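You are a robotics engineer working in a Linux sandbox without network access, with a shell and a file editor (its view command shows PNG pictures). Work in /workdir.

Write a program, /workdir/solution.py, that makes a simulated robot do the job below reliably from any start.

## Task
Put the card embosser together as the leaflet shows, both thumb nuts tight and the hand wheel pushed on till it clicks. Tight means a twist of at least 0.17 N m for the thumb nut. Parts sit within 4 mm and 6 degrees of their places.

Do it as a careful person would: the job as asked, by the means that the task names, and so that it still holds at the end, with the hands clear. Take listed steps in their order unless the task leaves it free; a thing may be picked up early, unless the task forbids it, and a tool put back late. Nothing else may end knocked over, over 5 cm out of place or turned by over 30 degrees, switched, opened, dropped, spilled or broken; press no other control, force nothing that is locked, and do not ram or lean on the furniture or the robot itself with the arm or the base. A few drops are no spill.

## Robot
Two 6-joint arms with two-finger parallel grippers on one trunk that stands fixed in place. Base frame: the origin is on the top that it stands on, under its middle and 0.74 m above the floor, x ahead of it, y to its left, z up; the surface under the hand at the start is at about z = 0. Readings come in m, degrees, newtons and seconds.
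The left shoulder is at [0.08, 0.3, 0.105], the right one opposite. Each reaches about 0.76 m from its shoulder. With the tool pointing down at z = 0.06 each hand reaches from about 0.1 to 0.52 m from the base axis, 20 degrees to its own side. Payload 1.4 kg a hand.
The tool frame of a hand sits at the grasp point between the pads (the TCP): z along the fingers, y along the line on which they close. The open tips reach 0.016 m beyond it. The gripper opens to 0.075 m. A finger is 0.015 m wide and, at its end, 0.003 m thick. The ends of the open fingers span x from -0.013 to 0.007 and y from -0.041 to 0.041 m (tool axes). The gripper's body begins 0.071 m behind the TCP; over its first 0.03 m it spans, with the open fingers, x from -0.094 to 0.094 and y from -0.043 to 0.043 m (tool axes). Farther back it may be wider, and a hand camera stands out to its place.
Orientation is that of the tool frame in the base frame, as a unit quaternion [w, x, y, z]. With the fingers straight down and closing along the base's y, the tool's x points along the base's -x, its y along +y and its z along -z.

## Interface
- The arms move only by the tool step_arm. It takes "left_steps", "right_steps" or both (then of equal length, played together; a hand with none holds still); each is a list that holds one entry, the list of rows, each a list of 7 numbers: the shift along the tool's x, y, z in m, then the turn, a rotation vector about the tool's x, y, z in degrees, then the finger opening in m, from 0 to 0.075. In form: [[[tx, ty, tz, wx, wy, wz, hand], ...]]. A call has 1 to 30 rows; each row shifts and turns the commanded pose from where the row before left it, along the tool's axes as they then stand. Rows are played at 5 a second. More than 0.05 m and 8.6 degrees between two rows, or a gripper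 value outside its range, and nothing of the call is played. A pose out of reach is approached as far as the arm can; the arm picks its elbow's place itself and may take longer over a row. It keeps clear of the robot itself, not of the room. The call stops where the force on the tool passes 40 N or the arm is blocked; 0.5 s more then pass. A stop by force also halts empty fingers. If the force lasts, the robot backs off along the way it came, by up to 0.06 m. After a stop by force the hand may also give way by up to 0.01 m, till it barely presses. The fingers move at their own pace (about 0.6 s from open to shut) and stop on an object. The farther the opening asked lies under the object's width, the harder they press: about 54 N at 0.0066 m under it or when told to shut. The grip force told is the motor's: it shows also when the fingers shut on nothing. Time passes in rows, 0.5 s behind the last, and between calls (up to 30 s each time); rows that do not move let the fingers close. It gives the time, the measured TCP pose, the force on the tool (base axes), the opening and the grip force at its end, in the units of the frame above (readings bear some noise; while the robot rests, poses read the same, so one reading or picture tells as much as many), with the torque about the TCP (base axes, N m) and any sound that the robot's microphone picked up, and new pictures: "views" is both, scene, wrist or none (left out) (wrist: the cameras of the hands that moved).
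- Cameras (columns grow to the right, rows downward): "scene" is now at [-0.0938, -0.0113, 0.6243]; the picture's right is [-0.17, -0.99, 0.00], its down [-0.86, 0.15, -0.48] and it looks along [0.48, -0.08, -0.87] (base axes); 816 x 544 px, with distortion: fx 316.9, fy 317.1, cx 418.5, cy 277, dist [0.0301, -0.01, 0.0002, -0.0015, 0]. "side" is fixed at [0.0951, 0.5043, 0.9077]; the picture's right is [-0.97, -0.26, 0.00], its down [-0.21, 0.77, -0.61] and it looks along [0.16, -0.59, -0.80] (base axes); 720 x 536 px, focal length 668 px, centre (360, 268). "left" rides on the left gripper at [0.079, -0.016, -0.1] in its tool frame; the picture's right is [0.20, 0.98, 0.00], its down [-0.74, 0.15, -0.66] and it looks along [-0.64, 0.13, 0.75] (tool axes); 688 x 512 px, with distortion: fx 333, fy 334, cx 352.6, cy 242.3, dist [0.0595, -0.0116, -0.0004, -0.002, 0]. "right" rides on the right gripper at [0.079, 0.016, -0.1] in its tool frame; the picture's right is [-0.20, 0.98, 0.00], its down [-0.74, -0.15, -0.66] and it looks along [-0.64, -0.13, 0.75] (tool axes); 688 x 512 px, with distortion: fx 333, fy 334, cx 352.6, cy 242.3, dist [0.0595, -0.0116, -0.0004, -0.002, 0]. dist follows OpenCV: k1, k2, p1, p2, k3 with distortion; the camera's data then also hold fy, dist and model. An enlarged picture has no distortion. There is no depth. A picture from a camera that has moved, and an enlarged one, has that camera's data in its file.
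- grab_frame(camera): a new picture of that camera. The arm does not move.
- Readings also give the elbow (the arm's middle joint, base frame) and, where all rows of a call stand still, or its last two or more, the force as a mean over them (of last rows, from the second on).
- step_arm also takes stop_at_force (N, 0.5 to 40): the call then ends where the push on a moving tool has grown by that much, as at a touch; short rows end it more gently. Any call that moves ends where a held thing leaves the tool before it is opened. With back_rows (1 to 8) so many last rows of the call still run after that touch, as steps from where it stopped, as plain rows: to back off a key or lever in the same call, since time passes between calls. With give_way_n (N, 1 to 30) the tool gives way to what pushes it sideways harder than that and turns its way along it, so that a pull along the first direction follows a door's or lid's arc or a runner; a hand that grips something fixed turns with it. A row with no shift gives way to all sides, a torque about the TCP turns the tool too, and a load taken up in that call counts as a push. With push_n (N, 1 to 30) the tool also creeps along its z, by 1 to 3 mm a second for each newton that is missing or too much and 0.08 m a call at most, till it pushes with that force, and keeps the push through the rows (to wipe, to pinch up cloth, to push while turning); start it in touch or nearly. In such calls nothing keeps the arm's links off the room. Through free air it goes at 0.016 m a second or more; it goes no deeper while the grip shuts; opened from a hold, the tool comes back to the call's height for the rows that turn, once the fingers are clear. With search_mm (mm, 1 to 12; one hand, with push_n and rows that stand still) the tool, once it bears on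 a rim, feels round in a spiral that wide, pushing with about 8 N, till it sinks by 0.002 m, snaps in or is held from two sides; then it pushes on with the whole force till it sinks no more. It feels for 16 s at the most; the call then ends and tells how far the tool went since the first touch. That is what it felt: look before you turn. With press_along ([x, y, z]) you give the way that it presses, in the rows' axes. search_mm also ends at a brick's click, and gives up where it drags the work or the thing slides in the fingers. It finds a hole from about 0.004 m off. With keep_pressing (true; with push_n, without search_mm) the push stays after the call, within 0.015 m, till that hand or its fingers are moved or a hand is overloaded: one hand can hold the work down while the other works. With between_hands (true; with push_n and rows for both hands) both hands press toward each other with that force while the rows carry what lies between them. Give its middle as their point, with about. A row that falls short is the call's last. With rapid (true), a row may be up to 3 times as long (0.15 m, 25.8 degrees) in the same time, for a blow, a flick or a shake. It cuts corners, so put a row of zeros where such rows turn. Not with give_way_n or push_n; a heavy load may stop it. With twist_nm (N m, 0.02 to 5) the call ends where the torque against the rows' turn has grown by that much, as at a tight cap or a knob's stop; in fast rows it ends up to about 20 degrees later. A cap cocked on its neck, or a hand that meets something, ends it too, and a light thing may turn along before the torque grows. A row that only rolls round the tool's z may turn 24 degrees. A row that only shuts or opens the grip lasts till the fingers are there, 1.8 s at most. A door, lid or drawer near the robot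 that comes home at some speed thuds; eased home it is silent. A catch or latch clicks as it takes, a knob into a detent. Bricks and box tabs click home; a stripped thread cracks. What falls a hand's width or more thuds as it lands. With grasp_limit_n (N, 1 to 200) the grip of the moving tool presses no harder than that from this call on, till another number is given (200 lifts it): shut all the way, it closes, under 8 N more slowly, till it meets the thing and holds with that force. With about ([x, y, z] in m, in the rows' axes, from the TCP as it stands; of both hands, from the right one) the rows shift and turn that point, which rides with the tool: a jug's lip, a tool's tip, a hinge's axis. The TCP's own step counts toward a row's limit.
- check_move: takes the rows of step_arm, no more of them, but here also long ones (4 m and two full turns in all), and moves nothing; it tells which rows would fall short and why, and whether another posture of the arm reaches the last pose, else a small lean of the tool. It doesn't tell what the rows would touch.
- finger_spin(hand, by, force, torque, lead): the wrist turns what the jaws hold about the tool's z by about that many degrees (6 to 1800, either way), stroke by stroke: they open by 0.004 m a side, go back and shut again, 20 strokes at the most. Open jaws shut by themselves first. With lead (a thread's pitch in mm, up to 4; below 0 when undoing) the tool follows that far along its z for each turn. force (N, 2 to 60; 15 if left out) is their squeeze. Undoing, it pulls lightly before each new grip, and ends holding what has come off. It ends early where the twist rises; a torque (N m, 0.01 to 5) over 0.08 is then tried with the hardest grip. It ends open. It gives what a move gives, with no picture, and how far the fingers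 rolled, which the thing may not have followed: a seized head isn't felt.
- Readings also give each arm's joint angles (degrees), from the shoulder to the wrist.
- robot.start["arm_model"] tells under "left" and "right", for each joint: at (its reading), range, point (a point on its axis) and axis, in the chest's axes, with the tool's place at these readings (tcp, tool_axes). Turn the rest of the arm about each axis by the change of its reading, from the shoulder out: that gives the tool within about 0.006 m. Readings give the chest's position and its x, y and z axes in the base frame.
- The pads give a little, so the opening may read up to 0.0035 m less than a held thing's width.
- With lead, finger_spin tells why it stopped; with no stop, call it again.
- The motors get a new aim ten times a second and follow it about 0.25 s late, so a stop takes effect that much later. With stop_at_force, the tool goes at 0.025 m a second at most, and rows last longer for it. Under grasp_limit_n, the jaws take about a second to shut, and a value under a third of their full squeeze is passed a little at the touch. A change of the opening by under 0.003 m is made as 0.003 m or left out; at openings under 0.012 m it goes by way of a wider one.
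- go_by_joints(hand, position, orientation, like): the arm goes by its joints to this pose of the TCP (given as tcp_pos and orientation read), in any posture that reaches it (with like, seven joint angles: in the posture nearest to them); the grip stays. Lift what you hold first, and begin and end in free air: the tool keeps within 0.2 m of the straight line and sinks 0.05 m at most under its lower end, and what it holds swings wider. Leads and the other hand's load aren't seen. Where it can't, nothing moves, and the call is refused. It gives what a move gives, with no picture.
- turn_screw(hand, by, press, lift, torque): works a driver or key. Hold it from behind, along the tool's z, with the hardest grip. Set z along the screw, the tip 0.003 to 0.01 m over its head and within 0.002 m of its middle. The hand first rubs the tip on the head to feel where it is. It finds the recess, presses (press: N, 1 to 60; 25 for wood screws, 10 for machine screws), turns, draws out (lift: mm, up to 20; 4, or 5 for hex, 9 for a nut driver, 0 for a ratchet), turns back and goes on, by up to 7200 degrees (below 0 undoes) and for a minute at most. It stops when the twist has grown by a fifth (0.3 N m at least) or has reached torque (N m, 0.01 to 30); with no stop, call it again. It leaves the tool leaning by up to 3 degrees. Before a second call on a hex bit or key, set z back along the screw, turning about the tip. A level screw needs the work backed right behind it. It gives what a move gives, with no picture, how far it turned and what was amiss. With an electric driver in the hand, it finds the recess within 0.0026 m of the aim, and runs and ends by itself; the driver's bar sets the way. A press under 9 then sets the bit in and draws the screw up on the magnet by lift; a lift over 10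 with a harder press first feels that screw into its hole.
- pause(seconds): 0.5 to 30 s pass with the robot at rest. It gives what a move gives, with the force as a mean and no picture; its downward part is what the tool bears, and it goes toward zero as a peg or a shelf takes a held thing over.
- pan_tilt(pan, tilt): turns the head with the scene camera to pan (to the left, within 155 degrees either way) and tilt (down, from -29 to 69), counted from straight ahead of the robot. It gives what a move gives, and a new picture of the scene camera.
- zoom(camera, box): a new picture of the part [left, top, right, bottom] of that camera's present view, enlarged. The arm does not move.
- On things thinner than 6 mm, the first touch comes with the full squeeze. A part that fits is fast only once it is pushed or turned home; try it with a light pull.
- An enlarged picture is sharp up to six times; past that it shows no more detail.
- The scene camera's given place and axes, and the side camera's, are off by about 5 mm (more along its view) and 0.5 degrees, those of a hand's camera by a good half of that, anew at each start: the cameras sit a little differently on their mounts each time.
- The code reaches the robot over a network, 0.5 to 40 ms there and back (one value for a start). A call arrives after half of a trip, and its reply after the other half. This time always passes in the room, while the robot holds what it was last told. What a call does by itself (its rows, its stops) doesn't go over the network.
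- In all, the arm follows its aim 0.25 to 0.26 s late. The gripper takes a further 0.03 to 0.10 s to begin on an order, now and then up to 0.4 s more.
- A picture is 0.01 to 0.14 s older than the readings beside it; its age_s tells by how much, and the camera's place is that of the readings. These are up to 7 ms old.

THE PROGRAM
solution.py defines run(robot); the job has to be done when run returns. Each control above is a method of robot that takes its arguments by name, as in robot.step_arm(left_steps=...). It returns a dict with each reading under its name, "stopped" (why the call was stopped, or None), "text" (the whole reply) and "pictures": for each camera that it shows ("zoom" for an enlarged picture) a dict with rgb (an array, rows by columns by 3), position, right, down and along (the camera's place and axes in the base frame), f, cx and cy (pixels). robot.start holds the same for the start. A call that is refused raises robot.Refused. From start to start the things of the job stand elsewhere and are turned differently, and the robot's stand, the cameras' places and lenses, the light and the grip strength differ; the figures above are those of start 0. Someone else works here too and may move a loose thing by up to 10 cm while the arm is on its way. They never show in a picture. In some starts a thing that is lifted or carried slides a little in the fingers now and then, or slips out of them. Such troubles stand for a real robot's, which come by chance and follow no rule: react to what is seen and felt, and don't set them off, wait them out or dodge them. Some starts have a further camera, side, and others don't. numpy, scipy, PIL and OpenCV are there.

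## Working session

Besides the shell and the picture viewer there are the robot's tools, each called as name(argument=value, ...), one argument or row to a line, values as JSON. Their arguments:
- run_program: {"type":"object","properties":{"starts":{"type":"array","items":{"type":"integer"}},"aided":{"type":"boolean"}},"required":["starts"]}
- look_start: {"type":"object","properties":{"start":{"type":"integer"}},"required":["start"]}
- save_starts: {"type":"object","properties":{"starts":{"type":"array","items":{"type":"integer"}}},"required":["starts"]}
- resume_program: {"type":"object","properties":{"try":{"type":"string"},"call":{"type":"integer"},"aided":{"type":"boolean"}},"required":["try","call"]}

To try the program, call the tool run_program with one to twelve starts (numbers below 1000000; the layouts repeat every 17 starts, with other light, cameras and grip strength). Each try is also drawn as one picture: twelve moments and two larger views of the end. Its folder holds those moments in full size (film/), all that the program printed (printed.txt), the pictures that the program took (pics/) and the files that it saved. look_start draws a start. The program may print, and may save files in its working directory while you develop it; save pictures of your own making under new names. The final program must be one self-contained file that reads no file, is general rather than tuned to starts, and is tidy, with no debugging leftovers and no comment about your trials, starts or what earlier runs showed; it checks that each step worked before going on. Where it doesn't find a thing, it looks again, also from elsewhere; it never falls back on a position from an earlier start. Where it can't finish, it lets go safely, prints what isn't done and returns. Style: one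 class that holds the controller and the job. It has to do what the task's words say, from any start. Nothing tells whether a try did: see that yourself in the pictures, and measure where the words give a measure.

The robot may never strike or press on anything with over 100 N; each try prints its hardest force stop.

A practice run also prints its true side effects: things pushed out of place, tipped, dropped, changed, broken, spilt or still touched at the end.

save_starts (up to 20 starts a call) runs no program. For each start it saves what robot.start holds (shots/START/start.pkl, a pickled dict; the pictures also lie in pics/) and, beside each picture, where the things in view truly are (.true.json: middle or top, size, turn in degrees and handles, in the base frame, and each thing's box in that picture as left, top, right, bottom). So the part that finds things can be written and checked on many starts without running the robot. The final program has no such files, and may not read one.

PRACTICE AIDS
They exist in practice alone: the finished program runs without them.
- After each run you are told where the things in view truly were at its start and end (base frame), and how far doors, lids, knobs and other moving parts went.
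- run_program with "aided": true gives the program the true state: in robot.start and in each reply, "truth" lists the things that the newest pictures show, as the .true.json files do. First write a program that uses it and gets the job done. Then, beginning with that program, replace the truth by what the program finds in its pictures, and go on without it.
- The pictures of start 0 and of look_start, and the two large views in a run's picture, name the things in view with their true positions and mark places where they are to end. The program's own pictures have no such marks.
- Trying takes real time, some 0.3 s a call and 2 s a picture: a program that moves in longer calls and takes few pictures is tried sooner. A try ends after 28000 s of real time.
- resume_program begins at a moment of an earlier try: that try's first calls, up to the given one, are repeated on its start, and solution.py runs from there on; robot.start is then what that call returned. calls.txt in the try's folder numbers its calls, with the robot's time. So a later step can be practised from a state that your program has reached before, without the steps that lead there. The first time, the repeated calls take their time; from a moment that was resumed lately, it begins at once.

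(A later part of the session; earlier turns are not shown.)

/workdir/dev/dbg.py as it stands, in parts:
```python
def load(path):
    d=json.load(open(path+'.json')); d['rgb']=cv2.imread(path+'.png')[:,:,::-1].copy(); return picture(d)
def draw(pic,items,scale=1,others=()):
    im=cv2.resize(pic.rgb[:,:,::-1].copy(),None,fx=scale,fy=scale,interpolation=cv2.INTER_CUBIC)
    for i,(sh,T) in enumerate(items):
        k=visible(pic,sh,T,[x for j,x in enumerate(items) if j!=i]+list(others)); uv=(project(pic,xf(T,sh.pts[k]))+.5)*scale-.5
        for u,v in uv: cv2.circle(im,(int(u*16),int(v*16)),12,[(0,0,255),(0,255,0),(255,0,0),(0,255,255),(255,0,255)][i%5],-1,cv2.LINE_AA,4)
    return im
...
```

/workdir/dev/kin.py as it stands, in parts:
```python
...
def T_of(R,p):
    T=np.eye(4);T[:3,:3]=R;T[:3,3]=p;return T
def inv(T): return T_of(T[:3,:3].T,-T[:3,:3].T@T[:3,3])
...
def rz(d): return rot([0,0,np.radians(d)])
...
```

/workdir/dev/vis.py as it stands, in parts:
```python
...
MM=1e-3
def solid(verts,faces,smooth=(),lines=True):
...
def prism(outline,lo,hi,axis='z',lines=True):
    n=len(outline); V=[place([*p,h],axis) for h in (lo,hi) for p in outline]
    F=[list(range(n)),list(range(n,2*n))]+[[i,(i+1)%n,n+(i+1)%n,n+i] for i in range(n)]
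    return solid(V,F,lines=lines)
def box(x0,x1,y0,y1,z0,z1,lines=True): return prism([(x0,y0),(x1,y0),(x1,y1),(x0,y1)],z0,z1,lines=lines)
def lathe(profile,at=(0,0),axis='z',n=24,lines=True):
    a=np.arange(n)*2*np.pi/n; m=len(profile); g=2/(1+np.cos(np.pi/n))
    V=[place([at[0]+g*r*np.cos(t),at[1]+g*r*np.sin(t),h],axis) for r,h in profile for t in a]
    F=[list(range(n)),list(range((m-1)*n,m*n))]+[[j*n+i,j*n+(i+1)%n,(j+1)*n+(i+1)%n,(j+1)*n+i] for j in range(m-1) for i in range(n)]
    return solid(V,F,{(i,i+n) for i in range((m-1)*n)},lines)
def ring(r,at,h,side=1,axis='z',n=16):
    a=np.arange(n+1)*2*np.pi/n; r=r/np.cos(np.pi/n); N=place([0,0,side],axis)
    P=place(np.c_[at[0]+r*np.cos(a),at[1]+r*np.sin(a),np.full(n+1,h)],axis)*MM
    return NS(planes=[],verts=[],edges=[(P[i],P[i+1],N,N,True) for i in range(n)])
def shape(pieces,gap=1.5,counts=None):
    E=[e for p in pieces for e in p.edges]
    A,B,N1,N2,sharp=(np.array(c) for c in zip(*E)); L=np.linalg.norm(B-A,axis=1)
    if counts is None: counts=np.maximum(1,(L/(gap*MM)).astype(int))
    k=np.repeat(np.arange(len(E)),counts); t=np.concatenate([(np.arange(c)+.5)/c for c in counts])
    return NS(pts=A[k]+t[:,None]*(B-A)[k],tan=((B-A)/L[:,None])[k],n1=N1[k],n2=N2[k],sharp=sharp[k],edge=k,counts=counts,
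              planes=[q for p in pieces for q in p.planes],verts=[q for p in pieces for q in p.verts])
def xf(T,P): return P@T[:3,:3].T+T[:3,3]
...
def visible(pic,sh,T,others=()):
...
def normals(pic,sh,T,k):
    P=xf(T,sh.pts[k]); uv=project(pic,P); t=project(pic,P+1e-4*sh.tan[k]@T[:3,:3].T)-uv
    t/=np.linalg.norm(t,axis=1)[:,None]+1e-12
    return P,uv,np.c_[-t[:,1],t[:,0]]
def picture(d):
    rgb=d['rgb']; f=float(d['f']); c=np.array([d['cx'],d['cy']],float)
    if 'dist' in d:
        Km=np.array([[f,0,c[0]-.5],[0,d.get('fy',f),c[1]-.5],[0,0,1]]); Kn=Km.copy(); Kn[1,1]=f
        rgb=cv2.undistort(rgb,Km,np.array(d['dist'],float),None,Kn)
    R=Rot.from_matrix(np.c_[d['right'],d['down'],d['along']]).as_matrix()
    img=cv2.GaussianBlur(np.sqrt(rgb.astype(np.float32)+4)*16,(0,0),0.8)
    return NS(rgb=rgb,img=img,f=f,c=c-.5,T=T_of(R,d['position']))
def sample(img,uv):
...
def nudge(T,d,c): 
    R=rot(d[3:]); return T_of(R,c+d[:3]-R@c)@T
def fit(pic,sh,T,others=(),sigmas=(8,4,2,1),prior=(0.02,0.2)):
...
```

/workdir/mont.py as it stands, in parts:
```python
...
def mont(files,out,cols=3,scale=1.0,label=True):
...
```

View /workdir/v/m.png

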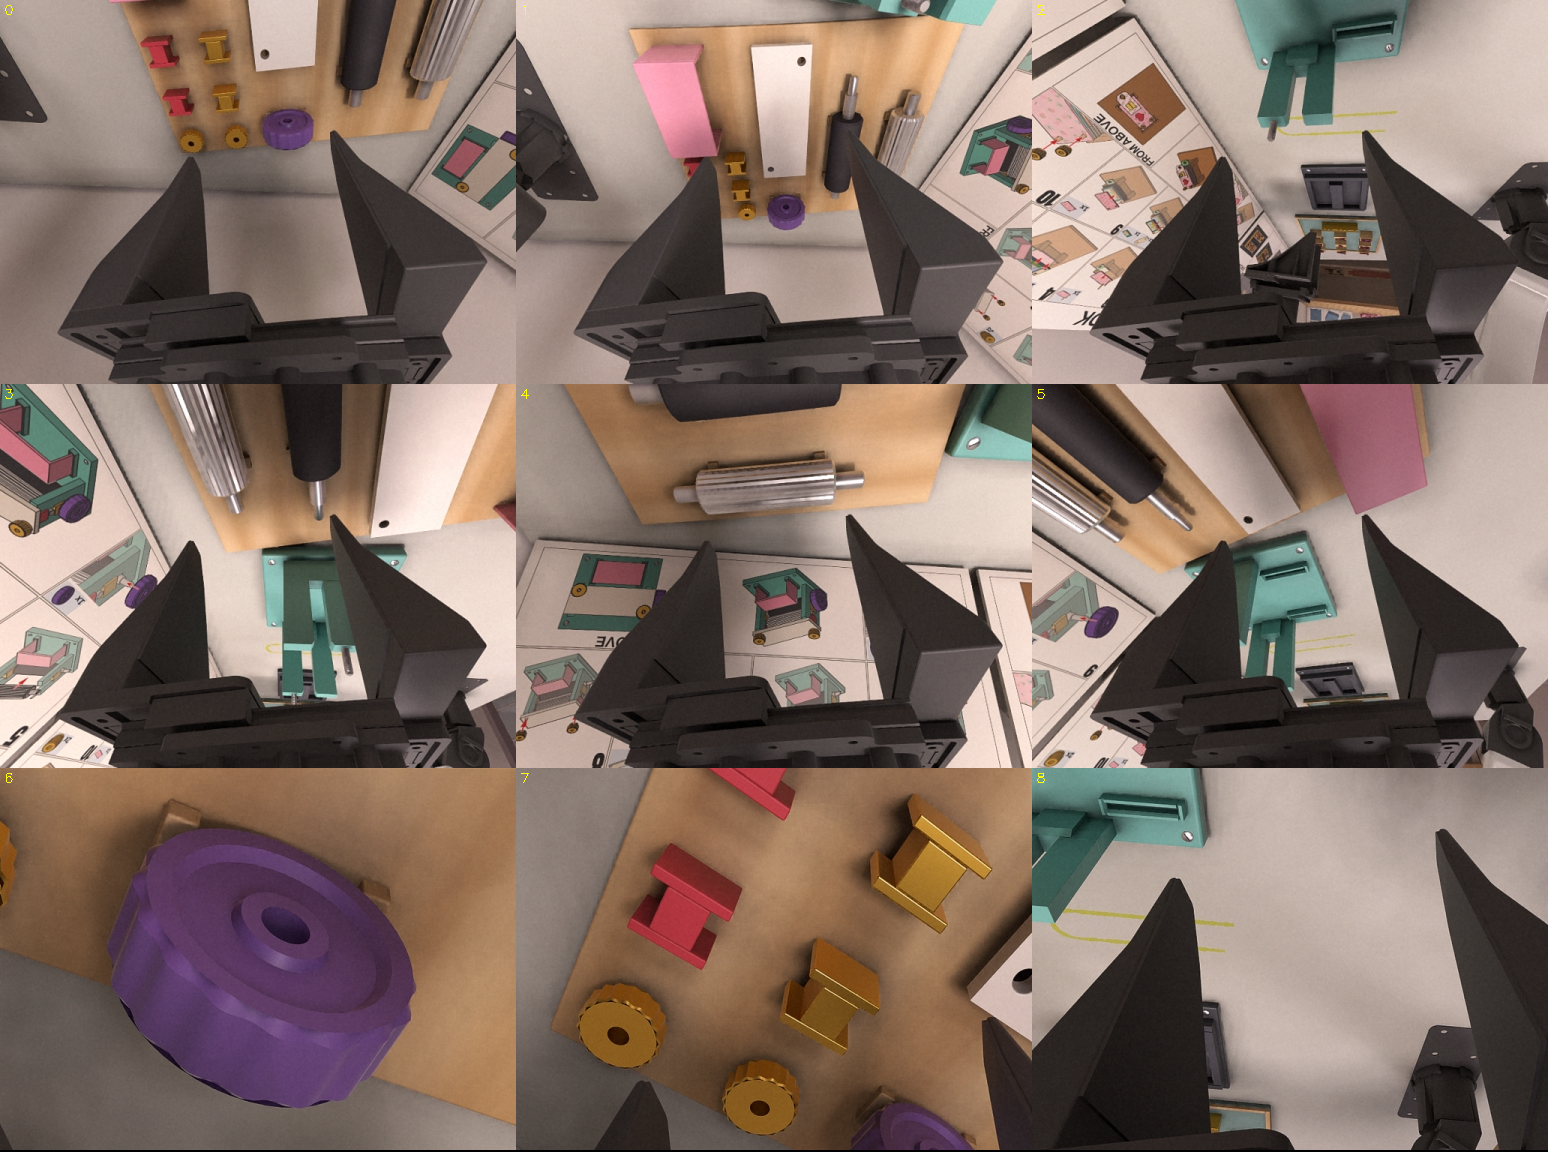

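```bash
cd /workdir/dev; cat >> vis.py <<'E'
def responses(pic,level):
    """Edge strength for each of eight directions, at 1/level of the picture's size."""
    if level not in pic.maps:
        im=cv2.resize(pic.img,None,fx=1/level,fy=1/level,interpolation=cv2.INTER_AREA)
        gx,gy=cv2.Sobel(im,-1,1,0)/8,cv2.Sobel(im,-1,0,1)/8
        a,b,c=(gx*gx).sum(2),(gx*gy).sum(2),(gy*gy).sum(2); out=[]
        for t in np.arange(8)*np.pi/8:
            along=np.cos(2*t)*(a-c)+2*np.sin(2*t)*b
            out.append(np.clip(along/(a+c+9),0,1)**2*np.minimum(np.sqrt(a+c)/10,1)**.5)
        pic.maps[level]=np.array(out,np.float32)
    return pic.maps[level]
def slide(pic,sh,T,reach,others=(),turns=(0,)):
    """Best shift (and roll) of the shape in the picture within reach pixels."""
    k=visible(pic,sh,T,others)
    if len(k)<8: return T,0
    k=k[::max(1,len(k)//500)]; level=2 if reach<50 else 4; R=responses(pic,level); m=int(reach/level)+1
    R=np.pad(R,((0,0),(m+8,m+8),(m+8,m+8))); best=(-1,T); c=xf(T,sh.pts[k]).mean(0); g=np.arange(-m,m+1)
    for turn in turns:
        Tt=nudge(T,np.r_[0,0,0,np.radians(turn)*c/np.linalg.norm(c)],c)
        P,uv,n=normals(pic,sh,Tt,k); b=np.round(np.arctan2(n[:,1],n[:,0])/(np.pi/8)).astype(int)%8
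        ij=np.clip(np.round((uv+.5)/level-.5).astype(int)+8,0,np.array(R.shape[:0:-1])-2*m-1)
        w=1/np.sqrt(np.bincount(b,minlength=8)+8.0); S=0
        for (u,v),o in zip(ij,b): S=S+w[o]*R[o,v:v+2*m+1,u:u+2*m+1]
        S=S/w[b].sum()*(1-.15*(g[:,None]**2+g**2)/m**2); v,u=np.unravel_index(S.argmax(),S.shape)
        if S[v,u]>best[0]: best=(S[v,u],T_of(np.eye(3),np.r_[g[u],g[v],0]*level*c[2]/pic.f)@Tt)
    return best[1],float(best[0])
E
sed -i 's/return NS(rgb=rgb,img=img,/return NS(rgb=rgb,img=img,maps={},/' vis.py
cat > models1.py <<'E'
FP=dict(xb0=-88,xb1=52,yb=73,zb=12,yi=54.2,yo=66,xs=6.5,xo=30,zt=102,cx=2,cz=3.2,zf=38,xr=14,yr=50.5,zr0=35,zr1=38,xst=17,yst=60,rs=3,zs=121,
 sx0=-80,sx1=-30,sy0=36,sy1=47,sz=21.5,scx0=-78,scx1=42,scy=63,scr=3.9,scz=14.3,bv=0.6,wx0=-78,wx1=-32,wy0=38,wy1=45)
def lines(pts,n):
    P=np.array(pts,float)*MM; n=np.array(n,float)
    return NS(planes=[],verts=[],edges=[(a,b,n,n,True) for a,b in zip(P,np.roll(P,-1,0))])
def frame_pieces(p):
    p=NS(**p); S=[box(p.xb0,p.xb1,-p.yb,p.yb,0,p.zb-p.bv)]
    for s in (1,-1):
        for t in (1,-1):
            S.append(prism([(p.zb,t*p.xs),(p.zb,t*p.xo),(p.zt,t*p.xo),(p.zt,t*(p.xs+p.cx)),(p.zt-p.cz,t*p.xs)],s*p.yi,s*p.yo,'y'))
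        S.append(box(-p.xs-1,p.xs+1,s*(p.yi-.01),s*(p.yo+.01),p.zb,p.zf))
        S.append(prism([(s*p.yi,p.zb),(s*p.yr,p.zb),(s*p.yr,p.zr0),(s*p.yi,p.zr1)],-p.xr,p.xr,'x'))
        S.append(lathe([(p.rs,p.zt),(p.rs,p.zs-1),(p.rs-1,p.zs)],(s*p.xst,s*p.yst),n=16))
        S.append(box(p.sx0,p.sx1,s*p.sy0,s*p.sy1,p.zb,p.sz))
        S.append(lines([(p.wx0,s*p.wy0,p.sz),(p.wx1,s*p.wy0,p.sz),(p.wx1,s*p.wy1,p.sz),(p.wx0,s*p.wy1,p.sz)],(0,0,1)))
        for x in (p.scx0,p.scx1): S.append(ring(p.scr,(x,s*p.scy),p.scz))
    return S
PP={'rubber':dict(r=16,h=49,c=2,cr=2,rs=6,y0=-70,y1=72,rt=4,y2=90,ct=3,rc=2),
'fluted':dict(r=16,h=49,c=2,cr=2,rs=6,y=70),
'bearing':dict(x=11,yo=9.5,yi=6.5,w=6,h=21),
'pressure':dict(x=11,yo=9.5,yi=6.5,w=6,h=18),
'bridge':dict(x=26,y=73,h=8,hx=17,hy=60,r=3.8),
'table':dict(x=22,y=43,h=48,t=3,tl=3),
'nut':dict(r=12.2,h=14,z0=4,rc=8,rt=11.3,rh=3),
'wheel':dict(r=25.6,h=9,c=1.5,rf=24.5,r1=20,rh=8,rb=4,hh=9)}
def pieces(kind,p):
    p=NS(**p)
    if kind in('rubber','fluted'):
        S=[lathe([(p.r-p.cr,-p.h),(p.r,p.c-p.h),(p.r,p.h-p.c),(p.r-p.cr,p.h)],axis='y',n=32)]
        if kind=='fluted': return S+[lathe([(p.rs,s*p.h),(p.rs,s*p.y)],axis='y') for s in(1,-1)]
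        return S+[lathe([(p.rs,-p.h),(p.rs,p.y0)],axis='y'),lathe([(p.rs,p.h),(p.rs,p.y1)],axis='y'),lathe([(p.rt,p.y1),(p.rt,p.y2-p.ct),(p.rc,p.y2)],axis='y')]
    if kind in('bearing','pressure'): return [box(-p.x,p.x,s*p.yi,s*p.yo,0,p.h) for s in(1,-1)]+[box(-p.w,p.w,-p.yi-1,p.yi+1,0.01,p.h-.01)]
    if kind=='bridge': return [box(-p.x,p.x,-p.y,p.y,0,p.h)]+[ring(p.r,(s*p.hx,s*p.hy),p.h) for s in(1,-1)]
    if kind=='table': return [box(-p.x,p.x,-p.y,p.y,p.h-p.t,p.h)]+[box(-p.x+.01,p.x-.01,s*(p.y-p.tl),s*(p.y+.01),0,p.h-.01) for s in(1,-1)]
    if kind=='nut': return [lathe([(p.r,p.z0),(p.r,p.h)]),lathe([(p.rc,0),(p.rc,p.z0)]),ring(p.rh,(0,0),p.h)]
    if kind=='wheel': return [lathe([(p.rf,-p.h),(p.r,p.c-p.h),(p.r,p.h-p.c),(p.rf,p.h)],axis='y',n=32)]+[ring(r,(0,0),s*h,s,'y',n) for s in(1,-1) for r,h,n in((p.r1,p.h,32),(p.rh,p.hh,20),(p.rb,p.hh,16))]
NAMES={'rubber roller':('rubber',(0,-10,0)),'fluted roller':('fluted',(0,0,0)),'bearing block':('bearing',(0,0,-10.5)),'pressure block':('pressure',(0,0,-9)),'bridge plate':('bridge',(0,0,-4)),'feed table':('table',(0,0,-24)),'thumb nut':('nut',(0,0,-7)),'hand wheel':('wheel',(0,0,0))}
def truth_parts(tr):
    R=rz(tr['parts board'][0]['yaw']+90)
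    return [(NAMES[n][0],T_of(R,np.array(t['centre'])+R@np.array(NAMES[n][1])*MM)) for n in NAMES for t in tr.get(n,[])]
def merged(items):
    return NS(pts=np.vstack([xf(T,s.pts) for s,T in items]),**{k:np.vstack([getattr(s,k)@T[:3,:3].T for s,T in items]) for k in('tan','n1','n2')},
      sharp=np.concatenate([s.sharp for s,T in items]),planes=[N@inv(T) for s,T in items for N in s.planes],verts=[xf(T,V) for s,T in items for V in s.verts])
def finger(s,op,f=None):
    f=NS(**(f or GP)); g=op/2/MM
    def sec(z,xa,xb,t,i=0): return [(xa,s*(g+i),z),(xb,s*(g+i),z),(xb,s*(g+t),z),(xa,s*(g+t),z)]
    F=[[0,1,2,3],[4,5,6,7]]+[[i,(i+1)%4,4+(i+1)%4,4+i] for i in range(4)]
    a,b,c=sec(f.z0,f.xa0,f.xb0,f.t0),sec(f.z1,f.xa1,f.xb1,f.t1),sec(f.z2,f.xa2,f.xb2,f.t2)
    return [solid(a+b,F),solid(b+c,F)]
GP=dict(z0=15.5,xa0=-4,xb0=6,t0=2.3,z1=-10,xa1=-20,xb1=8,t1=7,z2=-55,xa2=-60,xb2=12,t2=24)
E
cat > t11.py <<'E'
for f in ['kin','vis','dbg','models1','calib']: exec(open(f+'.py').read())
import glob
SH={k:shape(pieces(k,p)) for k,p in PP.items()};fr=shape(frame_pieces(FP));board=shape([box(-145,145,-125,125,0,6)],2)
hand=shape(finger(1,.075)+finger(-1,.075)+[box(-94,2,-70,70,-100,-58)])
Tc=T_of(Rot.from_matrix([[-0.2025,-0.7374,-0.6435],[0.9793,-0.1523,-0.1332],[0,-0.658,0.754]]).as_matrix(),[0.0788,0.0162,-0.1003])
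out={};ims=[]
for d in sorted(glob.glob('../runs/009*')):
    L=pickle.load(open(d+'/log.pkl','rb'));tr=L['truth'];P=truth_parts(tr)
    F=np.array([0.372,-0.063,0]) if tr['leaflet'][0]['centre'][0]>0.6 else np.array([0.322,-0.013,0])
    G=merged([(SH[k],T) for k,T in P]+[(board,T_of(P[0][1][:3,:3],np.array(tr['parts board'][0]['centre'])*[1,1,0]))])
    for n in ['s1','s2','f1','f2','f3','r1','r2','b1','w1','k1']:
        pic=picture(L[n][0]);oth=[(hand,inv(Tc))]
        sh,W=(fr,T_of(np.eye(3),F)) if n[0]=='f' else (G,np.eye(4))
        T,sc=slide(pic,sh,inv(pic.T)@W,70,oth,(-6,-3,0,3,6))
        T,q,nk=fit(pic,sh,T,oth,(8,6,4,3,2,1))
        T,sc=slide(pic,sh,T,20,oth)
        T,q,nk=fit(pic,sh,T,oth,(4,3,2,1))
        out[d,n]=T;print(f'{n} {sc:.2f} {q:.2f}',end=' | ')
        if d.endswith('3') and not d.endswith('13') and n not in('f1',): ims.append(draw(pic,[(sh,T),(hand,inv(Tc))]))
    print(d)
pickle.dump(out,open('init1.pkl','wb'));mont(ims,'../v/m.png',3,0.8)
E
python3 t11.py
```

```text
s1 0.57 0.88 | s2 0.60 0.83 | f1 0.58 0.85 | f2 0.63 0.90 | f3 0.61 0.82 | r1 0.67 0.89 | r2 0.68 0.89 | b1 0.60 0.78 | w1 0.59 0.86 | k1 0.59 0.86 | ../runs/009_start0
s1 0.58 0.88 | s2 0.62 0.88 | f1 0.60 0.84 | f2 0.42 0.89 | f3 0.62 0.81 | r1 0.69 0.88 | r2 0.65 0.90 | b1 0.50 0.59 | w1 0.61 0.88 | k1 0.61 0.83 | ../runs/009_start1
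s1 0.56 0.83 | s2 0.57 0.87 | f1 0.59 0.85 | f2 0.64 0.90 | f3 0.66 0.91 | r1 0.66 0.85 | r2 0.66 0.89 | b1 0.63 0.82 | w1 0.62 0.88 | k1 0.58 0.87 | ../runs/009_start13
s1 0.56 0.84 | s2 0.62 0.80 | f1 0.56 0.80 | f2 0.62 0.88 | f3 0.63 0.91 | r1 0.71 0.86 | r2 0.65 0.87 | b1 0.59 0.79 | w1 0.53 0.69 | k1 0.59 0.84 | ../runs/009_start2
s1 0.62 0.88 | s2 0.61 0.85 | f1 0.62 0.91 | f2 0.66 0.93 | f3 0.68 0.88 | r1 0.69 0.91 | r2 0.71 0.88 | b1 0.62 0.82 | w1 0.60 0.89 | k1 0.63 0.89 | ../runs/009_start3
s1 0.58 0.83 | s2 0.61 0.85 | f1 0.56 0.86 | f2 0.59 0.89 | f3 0.62 0.89 | r1 0.66 0.82 | r2 0.65 0.87 | b1 0.63 0.81 | w1 0.59 0.80 | k1 0.57 0.84 | ../runs/009_start5
s1 0.57 0.89 | s2 0.61 0.87 | f1 0.51 0.67 | f2 0.61 0.89 | f3 0.44 0.54 | r1 0.66 0.87 | r2 0.64 0.89 | b1 0.61 0.79 | w1 0.60 0.87 | k1 0.57 0.86 | ../runs/009_start6
s1 0.56 0.88 | s2 0.61 0.90 | f1 0.61 0.89 | f2 0.62 0.90 | f3 0.62 0.90 | r1 0.68 0.80 | r2 0.62 0.79 | b1 0.59 0.76 | w1 0.60 0.89 | k1 0.60 0.89 | ../runs/009_start7
```

View /workdir/v/m.png

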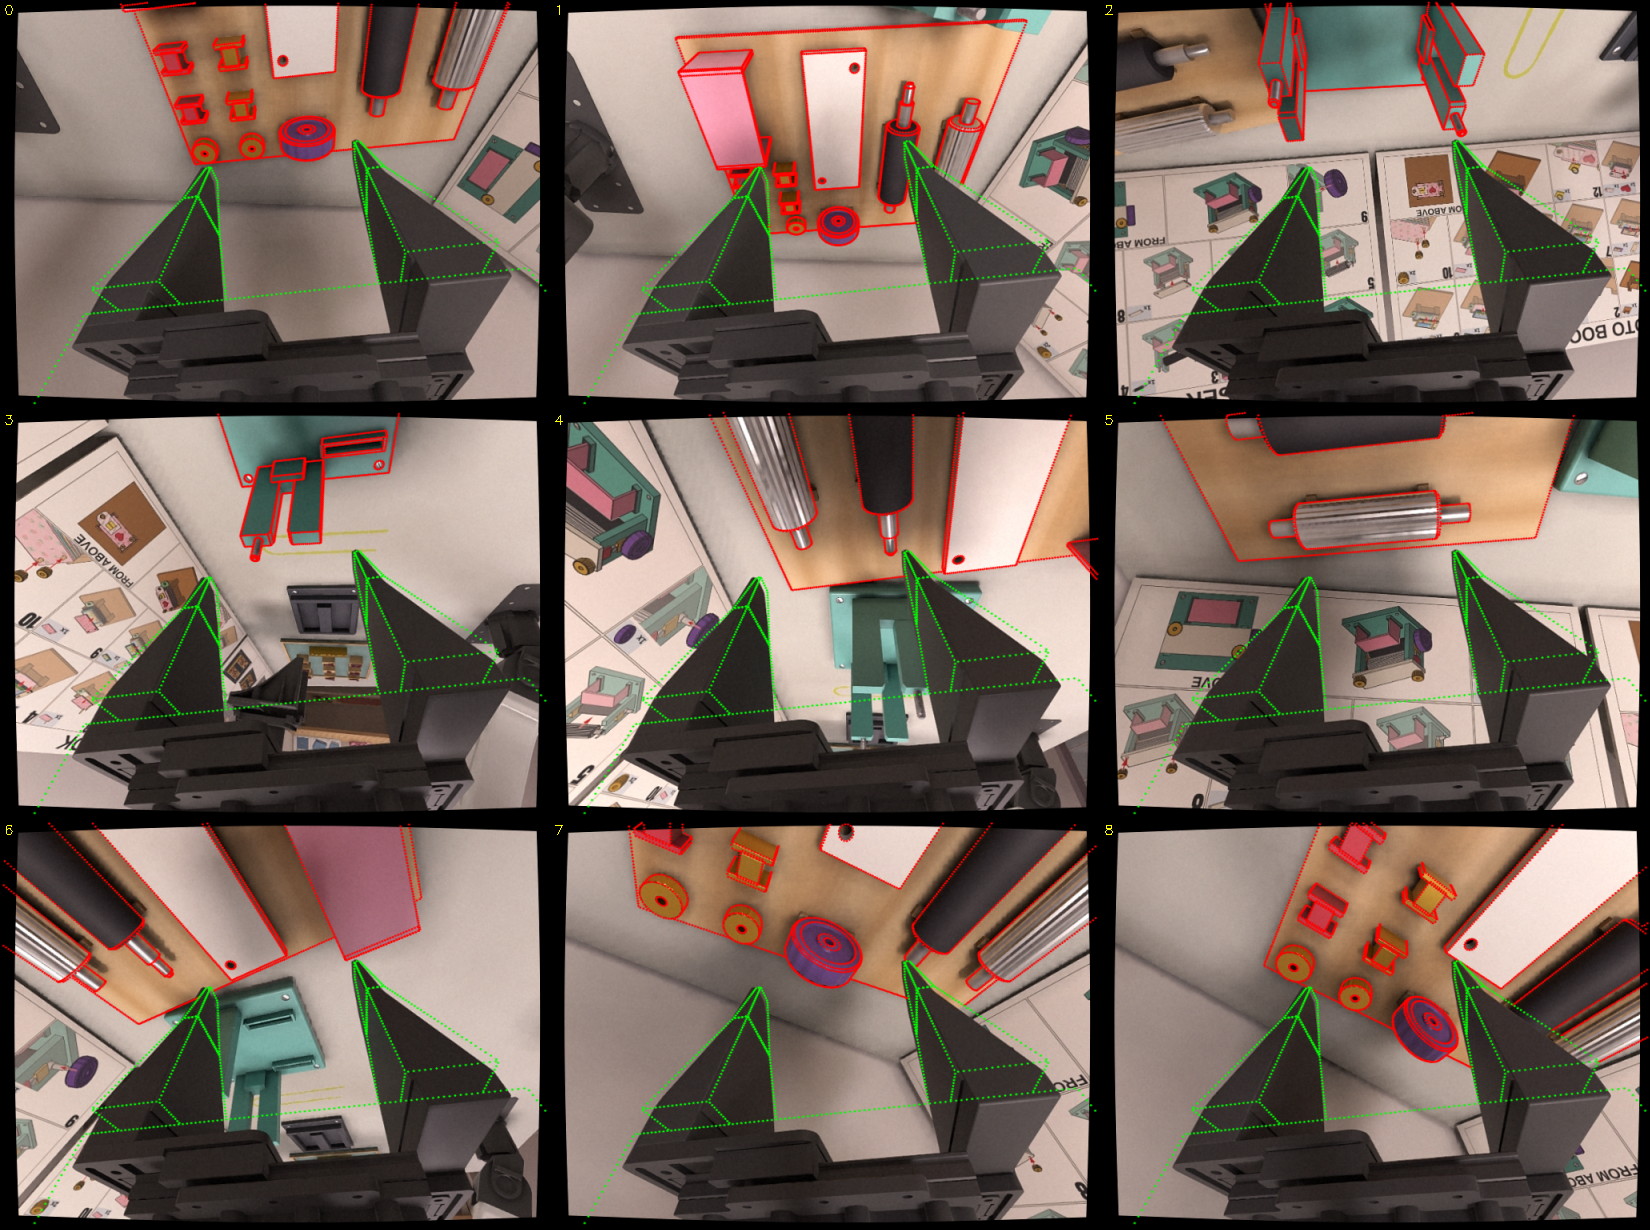

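```bash
cd /workdir/dev; ls -la; cat kin.py; cat mv0.py
```

```text
total 128
drwxr-xr-x 2 agent agent  4096 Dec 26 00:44 .
drwxr-xr-x 8 agent agent  4096 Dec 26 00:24 ..
-rw-r--r-- 1 agent agent  1673 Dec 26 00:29 F1.pkl
-rw-r--r-- 1 agent agent  1244 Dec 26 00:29 W0.pkl
-rw-r--r-- 1 agent agent  1667 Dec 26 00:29 calib.py
-rw-r--r-- 1 agent agent   643 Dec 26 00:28 dbg.py
-rw-r--r-- 1 agent agent  1071 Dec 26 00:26 e1.py
-rw-r--r-- 1 agent agent   569 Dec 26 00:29 e2.py
-rw-r--r-- 1 agent agent  1022 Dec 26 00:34 e3.py
-rw-r--r-- 1 agent agent  1338 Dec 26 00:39 e4.py
-rw-r--r-- 1 agent agent  1489 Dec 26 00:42 e5.py
-rw-r--r-- 1 agent agent 13693 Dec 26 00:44 init1.pkl
-rw-r--r-- 1 agent agent  1892 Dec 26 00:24 kin.py
-rw-r--r-- 1 agent agent   884 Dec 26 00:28 models0.py
-rw-r--r-- 1 agent agent  3987 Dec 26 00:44 models1.py
-rw-r--r-- 1 agent agent  2536 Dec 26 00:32 mv0.py
-rw-r--r-- 1 agent agent   844 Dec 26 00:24 t1.py
-rw-r--r-- 1 agent agent   237 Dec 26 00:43 t10.py
-rw-r--r-- 1 agent agent  1396 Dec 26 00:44 t11.py
-rw-r--r-- 1 agent agent  1028 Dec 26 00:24 t2.py
-rw-r--r-- 1 agent agent   496 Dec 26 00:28 t3.py
-rw-r--r-- 1 agent agent  2315 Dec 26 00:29 t4.py
-rw-r--r-- 1 agent agent   657 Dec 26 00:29 t5.py
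-rw-r--r-- 1 agent agent  1001 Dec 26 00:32 t6.py
-rw-r--r-- 1 agent agent   981 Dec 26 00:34 t7.py
-rw-r--r-- 1 agent agent  1888 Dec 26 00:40 t8.py
-rw-r--r-- 1 agent agent   778 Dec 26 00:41 t9.py
-rw-r--r-- 1 agent agent  7557 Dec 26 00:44 vis.py
import numpy as np, cv2, pickle, json, time
from scipy.spatial.transform import Rotation as Rot
np.set_printoptions(precision=4,suppress=True,linewidth=160)
def R_of(q): return Rot.from_quat([q[1],q[2],q[3],q[0]]).as_matrix()
def rot(v): return cv2.Rodrigues(np.asarray(v,float))[0]
def rvec(R): return Rot.from_matrix(R).as_rotvec()
def T_of(R,p):
    T=np.eye(4);T[:3,:3]=R;T[:3,3]=p;return T
def inv(T): return T_of(T[:3,:3].T,-T[:3,:3].T@T[:3,3])
def rx(d): return rot([np.radians(d),0,0])
def ry(d): return rot([0,np.radians(d),0])
def rz(d): return rot([0,0,np.radians(d)])
DOWN=np.diag([-1.,1,-1])
IDX=[0,1,3,4,5,6]
class Kin:
    def __init__(s,start,hand):
        m=start['arm_model'][hand]; c=np.array([0,0,0.105])
        s.q0=np.radians(np.array(m['at'])[IDX]); s.lim=np.radians(np.array(m['range'])[IDX])
        s.pt=np.array(m['point'])[IDX]+c; a=np.array(m['axis'])[IDX]; s.ax=a/np.linalg.norm(a,axis=1)[:,None]
        s.T0=T_of(Rot.from_matrix(np.array(m['tool_axes']).T).as_matrix(),np.array(m['tcp'])+c)
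    def fk(s,q,jac=False):
        T=np.eye(4);A=[];P=[]
        for i in range(6):
            A.append(T[:3,:3]@s.ax[i]);P.append(T[:3,:3]@s.pt[i]+T[:3,3])
            R=rot(s.ax[i]*(q[i]-s.q0[i]));T=T@T_of(R,s.pt[i]-R@s.pt[i])
        T=T@s.T0
        if not jac: return T
        A=np.array(A);P=np.array(P)
        return T,np.vstack([np.cross(A,T[:3,3]-P).T,A.T])
    def ik(s,T,q=None):
        q=s.q0.copy() if q is None else q.copy()
        for it in range(40):
            F,J=s.fk(q,True)
            e=np.r_[T[:3,3]-F[:3,3],rvec(T[:3,:3]@F[:3,:3].T)]
            if np.abs(e).max()<1e-6: return q
            d=np.linalg.solve(J.T@J+1e-6*np.eye(6),J.T@e); q+=d*min(1,0.4/np.abs(d).max())
        return None
    def margin(s,T):
        q=s.ik(T)
        if q is None: return -99
        return np.degrees(min((q-s.lim[:,0]).min(),(s.lim[:,1]-q).min()))
class A:
    def __init__(s,robot,hand='right'):
        s.r=robot;s.h=hand;s.st=robot.start;s.cmd=s.pose();s.op=0.075;s.K=Kin(robot.start,hand);s.log=[]
    def pose(s): return T_of(R_of(s.st[s.h+'_orientation']),s.st[s.h+'_tcp_pos'])
    def rows(s,T,step=0.03,ang=8,op=None,hold=0):
        if op is not None: s.op=op
        T0=s.cmd; rv=rvec(T0[:3,:3].T@T[:3,:3]);dp=T[:3,3]-T0[:3,3]
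        n=int(max(np.linalg.norm(dp)/step,np.degrees(np.linalg.norm(rv))/ang))+1
        rows=[];Rc=T0[:3,:3]
        for i in range(n):
            rows.append([*map(float,Rc.T@dp/n),*map(float,np.degrees(rv/n)),s.op]); Rc=Rc@rot(rv/n)
        s.cmd=T.copy()
        return rows+[[0,0,0,0,0,0,s.op]]*hold
    def go(s,T,step=0.03,ang=8,op=None,hold=0,**kw):
        rows=s.rows(T,step,ang,op,hold)
        while rows:
            s.st=s.r.step_arm(**{s.h+'_steps':[rows[:30]]},**kw);rows=rows[30:]
        M=s.pose();e=M[:3,3]-T[:3,3]
        print('go',T[:3,3],'err mm',(e*1e3).round(1),'deg',np.degrees(rvec(M[:3,:3]@T[:3,:3].T)).round(2),'F',s.st[s.h+'_contact_force'],s.st['stopped'],'margin %.1f'%s.K.margin(T),[l for l in s.st['text'].split('\n') if 'reach' in l])
        s.log.append(dict(cmd=T.copy(),st={k:v for k,v in s.st.items() if k!='pictures'}))
    def zoom(s,box,cam=None):
        z=s.r.zoom(camera=cam or s.h,box=[int(b) for b in box])['pictures']['zoom'];return z
    def look(s,P,half):
        c=s.r.grab_frame(camera=s.h)['pictures'][s.h] if not hasattr(s,'Tc') else None
        if c is not None:
            s.Tc=inv(s.pose())@T_of(np.c_[c['right'],c['down'],c['along']],c['position'])
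        q=inv(s.pose()@s.Tc)@np.r_[P,1];u=333*q[0]/q[2]+352.6;v=334*q[1]/q[2]+242.3;w=333*half/q[2]
        w=min(w,340);h=w*512/688;u=np.clip(u,w,688-w);v=np.clip(v,h,512-h)
        return s.zoom([u-w,v-h,u+w,v+h])
def TP(p,yaw=0,tilt=0,az=None):
    az=yaw if az is None else az
    return T_of(rot(np.radians(tilt)*np.array([np.sin(np.radians(az)),-np.cos(np.radians(az)),0]))@rz(yaw)@DOWN,p)
def joints(a,st=None):
    st=st or a.st
    q=np.radians(np.array(st[a.h+'_joint angles'])[IDX]); F,J=a.K.fk(q,True)
    e=np.array(st[a.h+'_tcp_pos'])-F[:3,3]; Jp=J[:3]; s2=np.radians(0.04)**2
    return q+s2*Jp.T@np.linalg.solve(s2*Jp@Jp.T+1e-8*np.eye(3),e)
def jrows(a,Q):
    rows=[]
    for q in Q:
        T=a.K.fk(q);D=inv(a.cmd)@T;rows.append([*map(float,D[:3,3]),*map(float,np.degrees(rvec(D[:3,:3]))),a.op]);a.cmd=T
    return rows
def jgo(a,Q,**kw):
    a.st=a.r.step_arm(**{a.h+'_steps':[jrows(a,Q)]},**kw); return joints(a)
```

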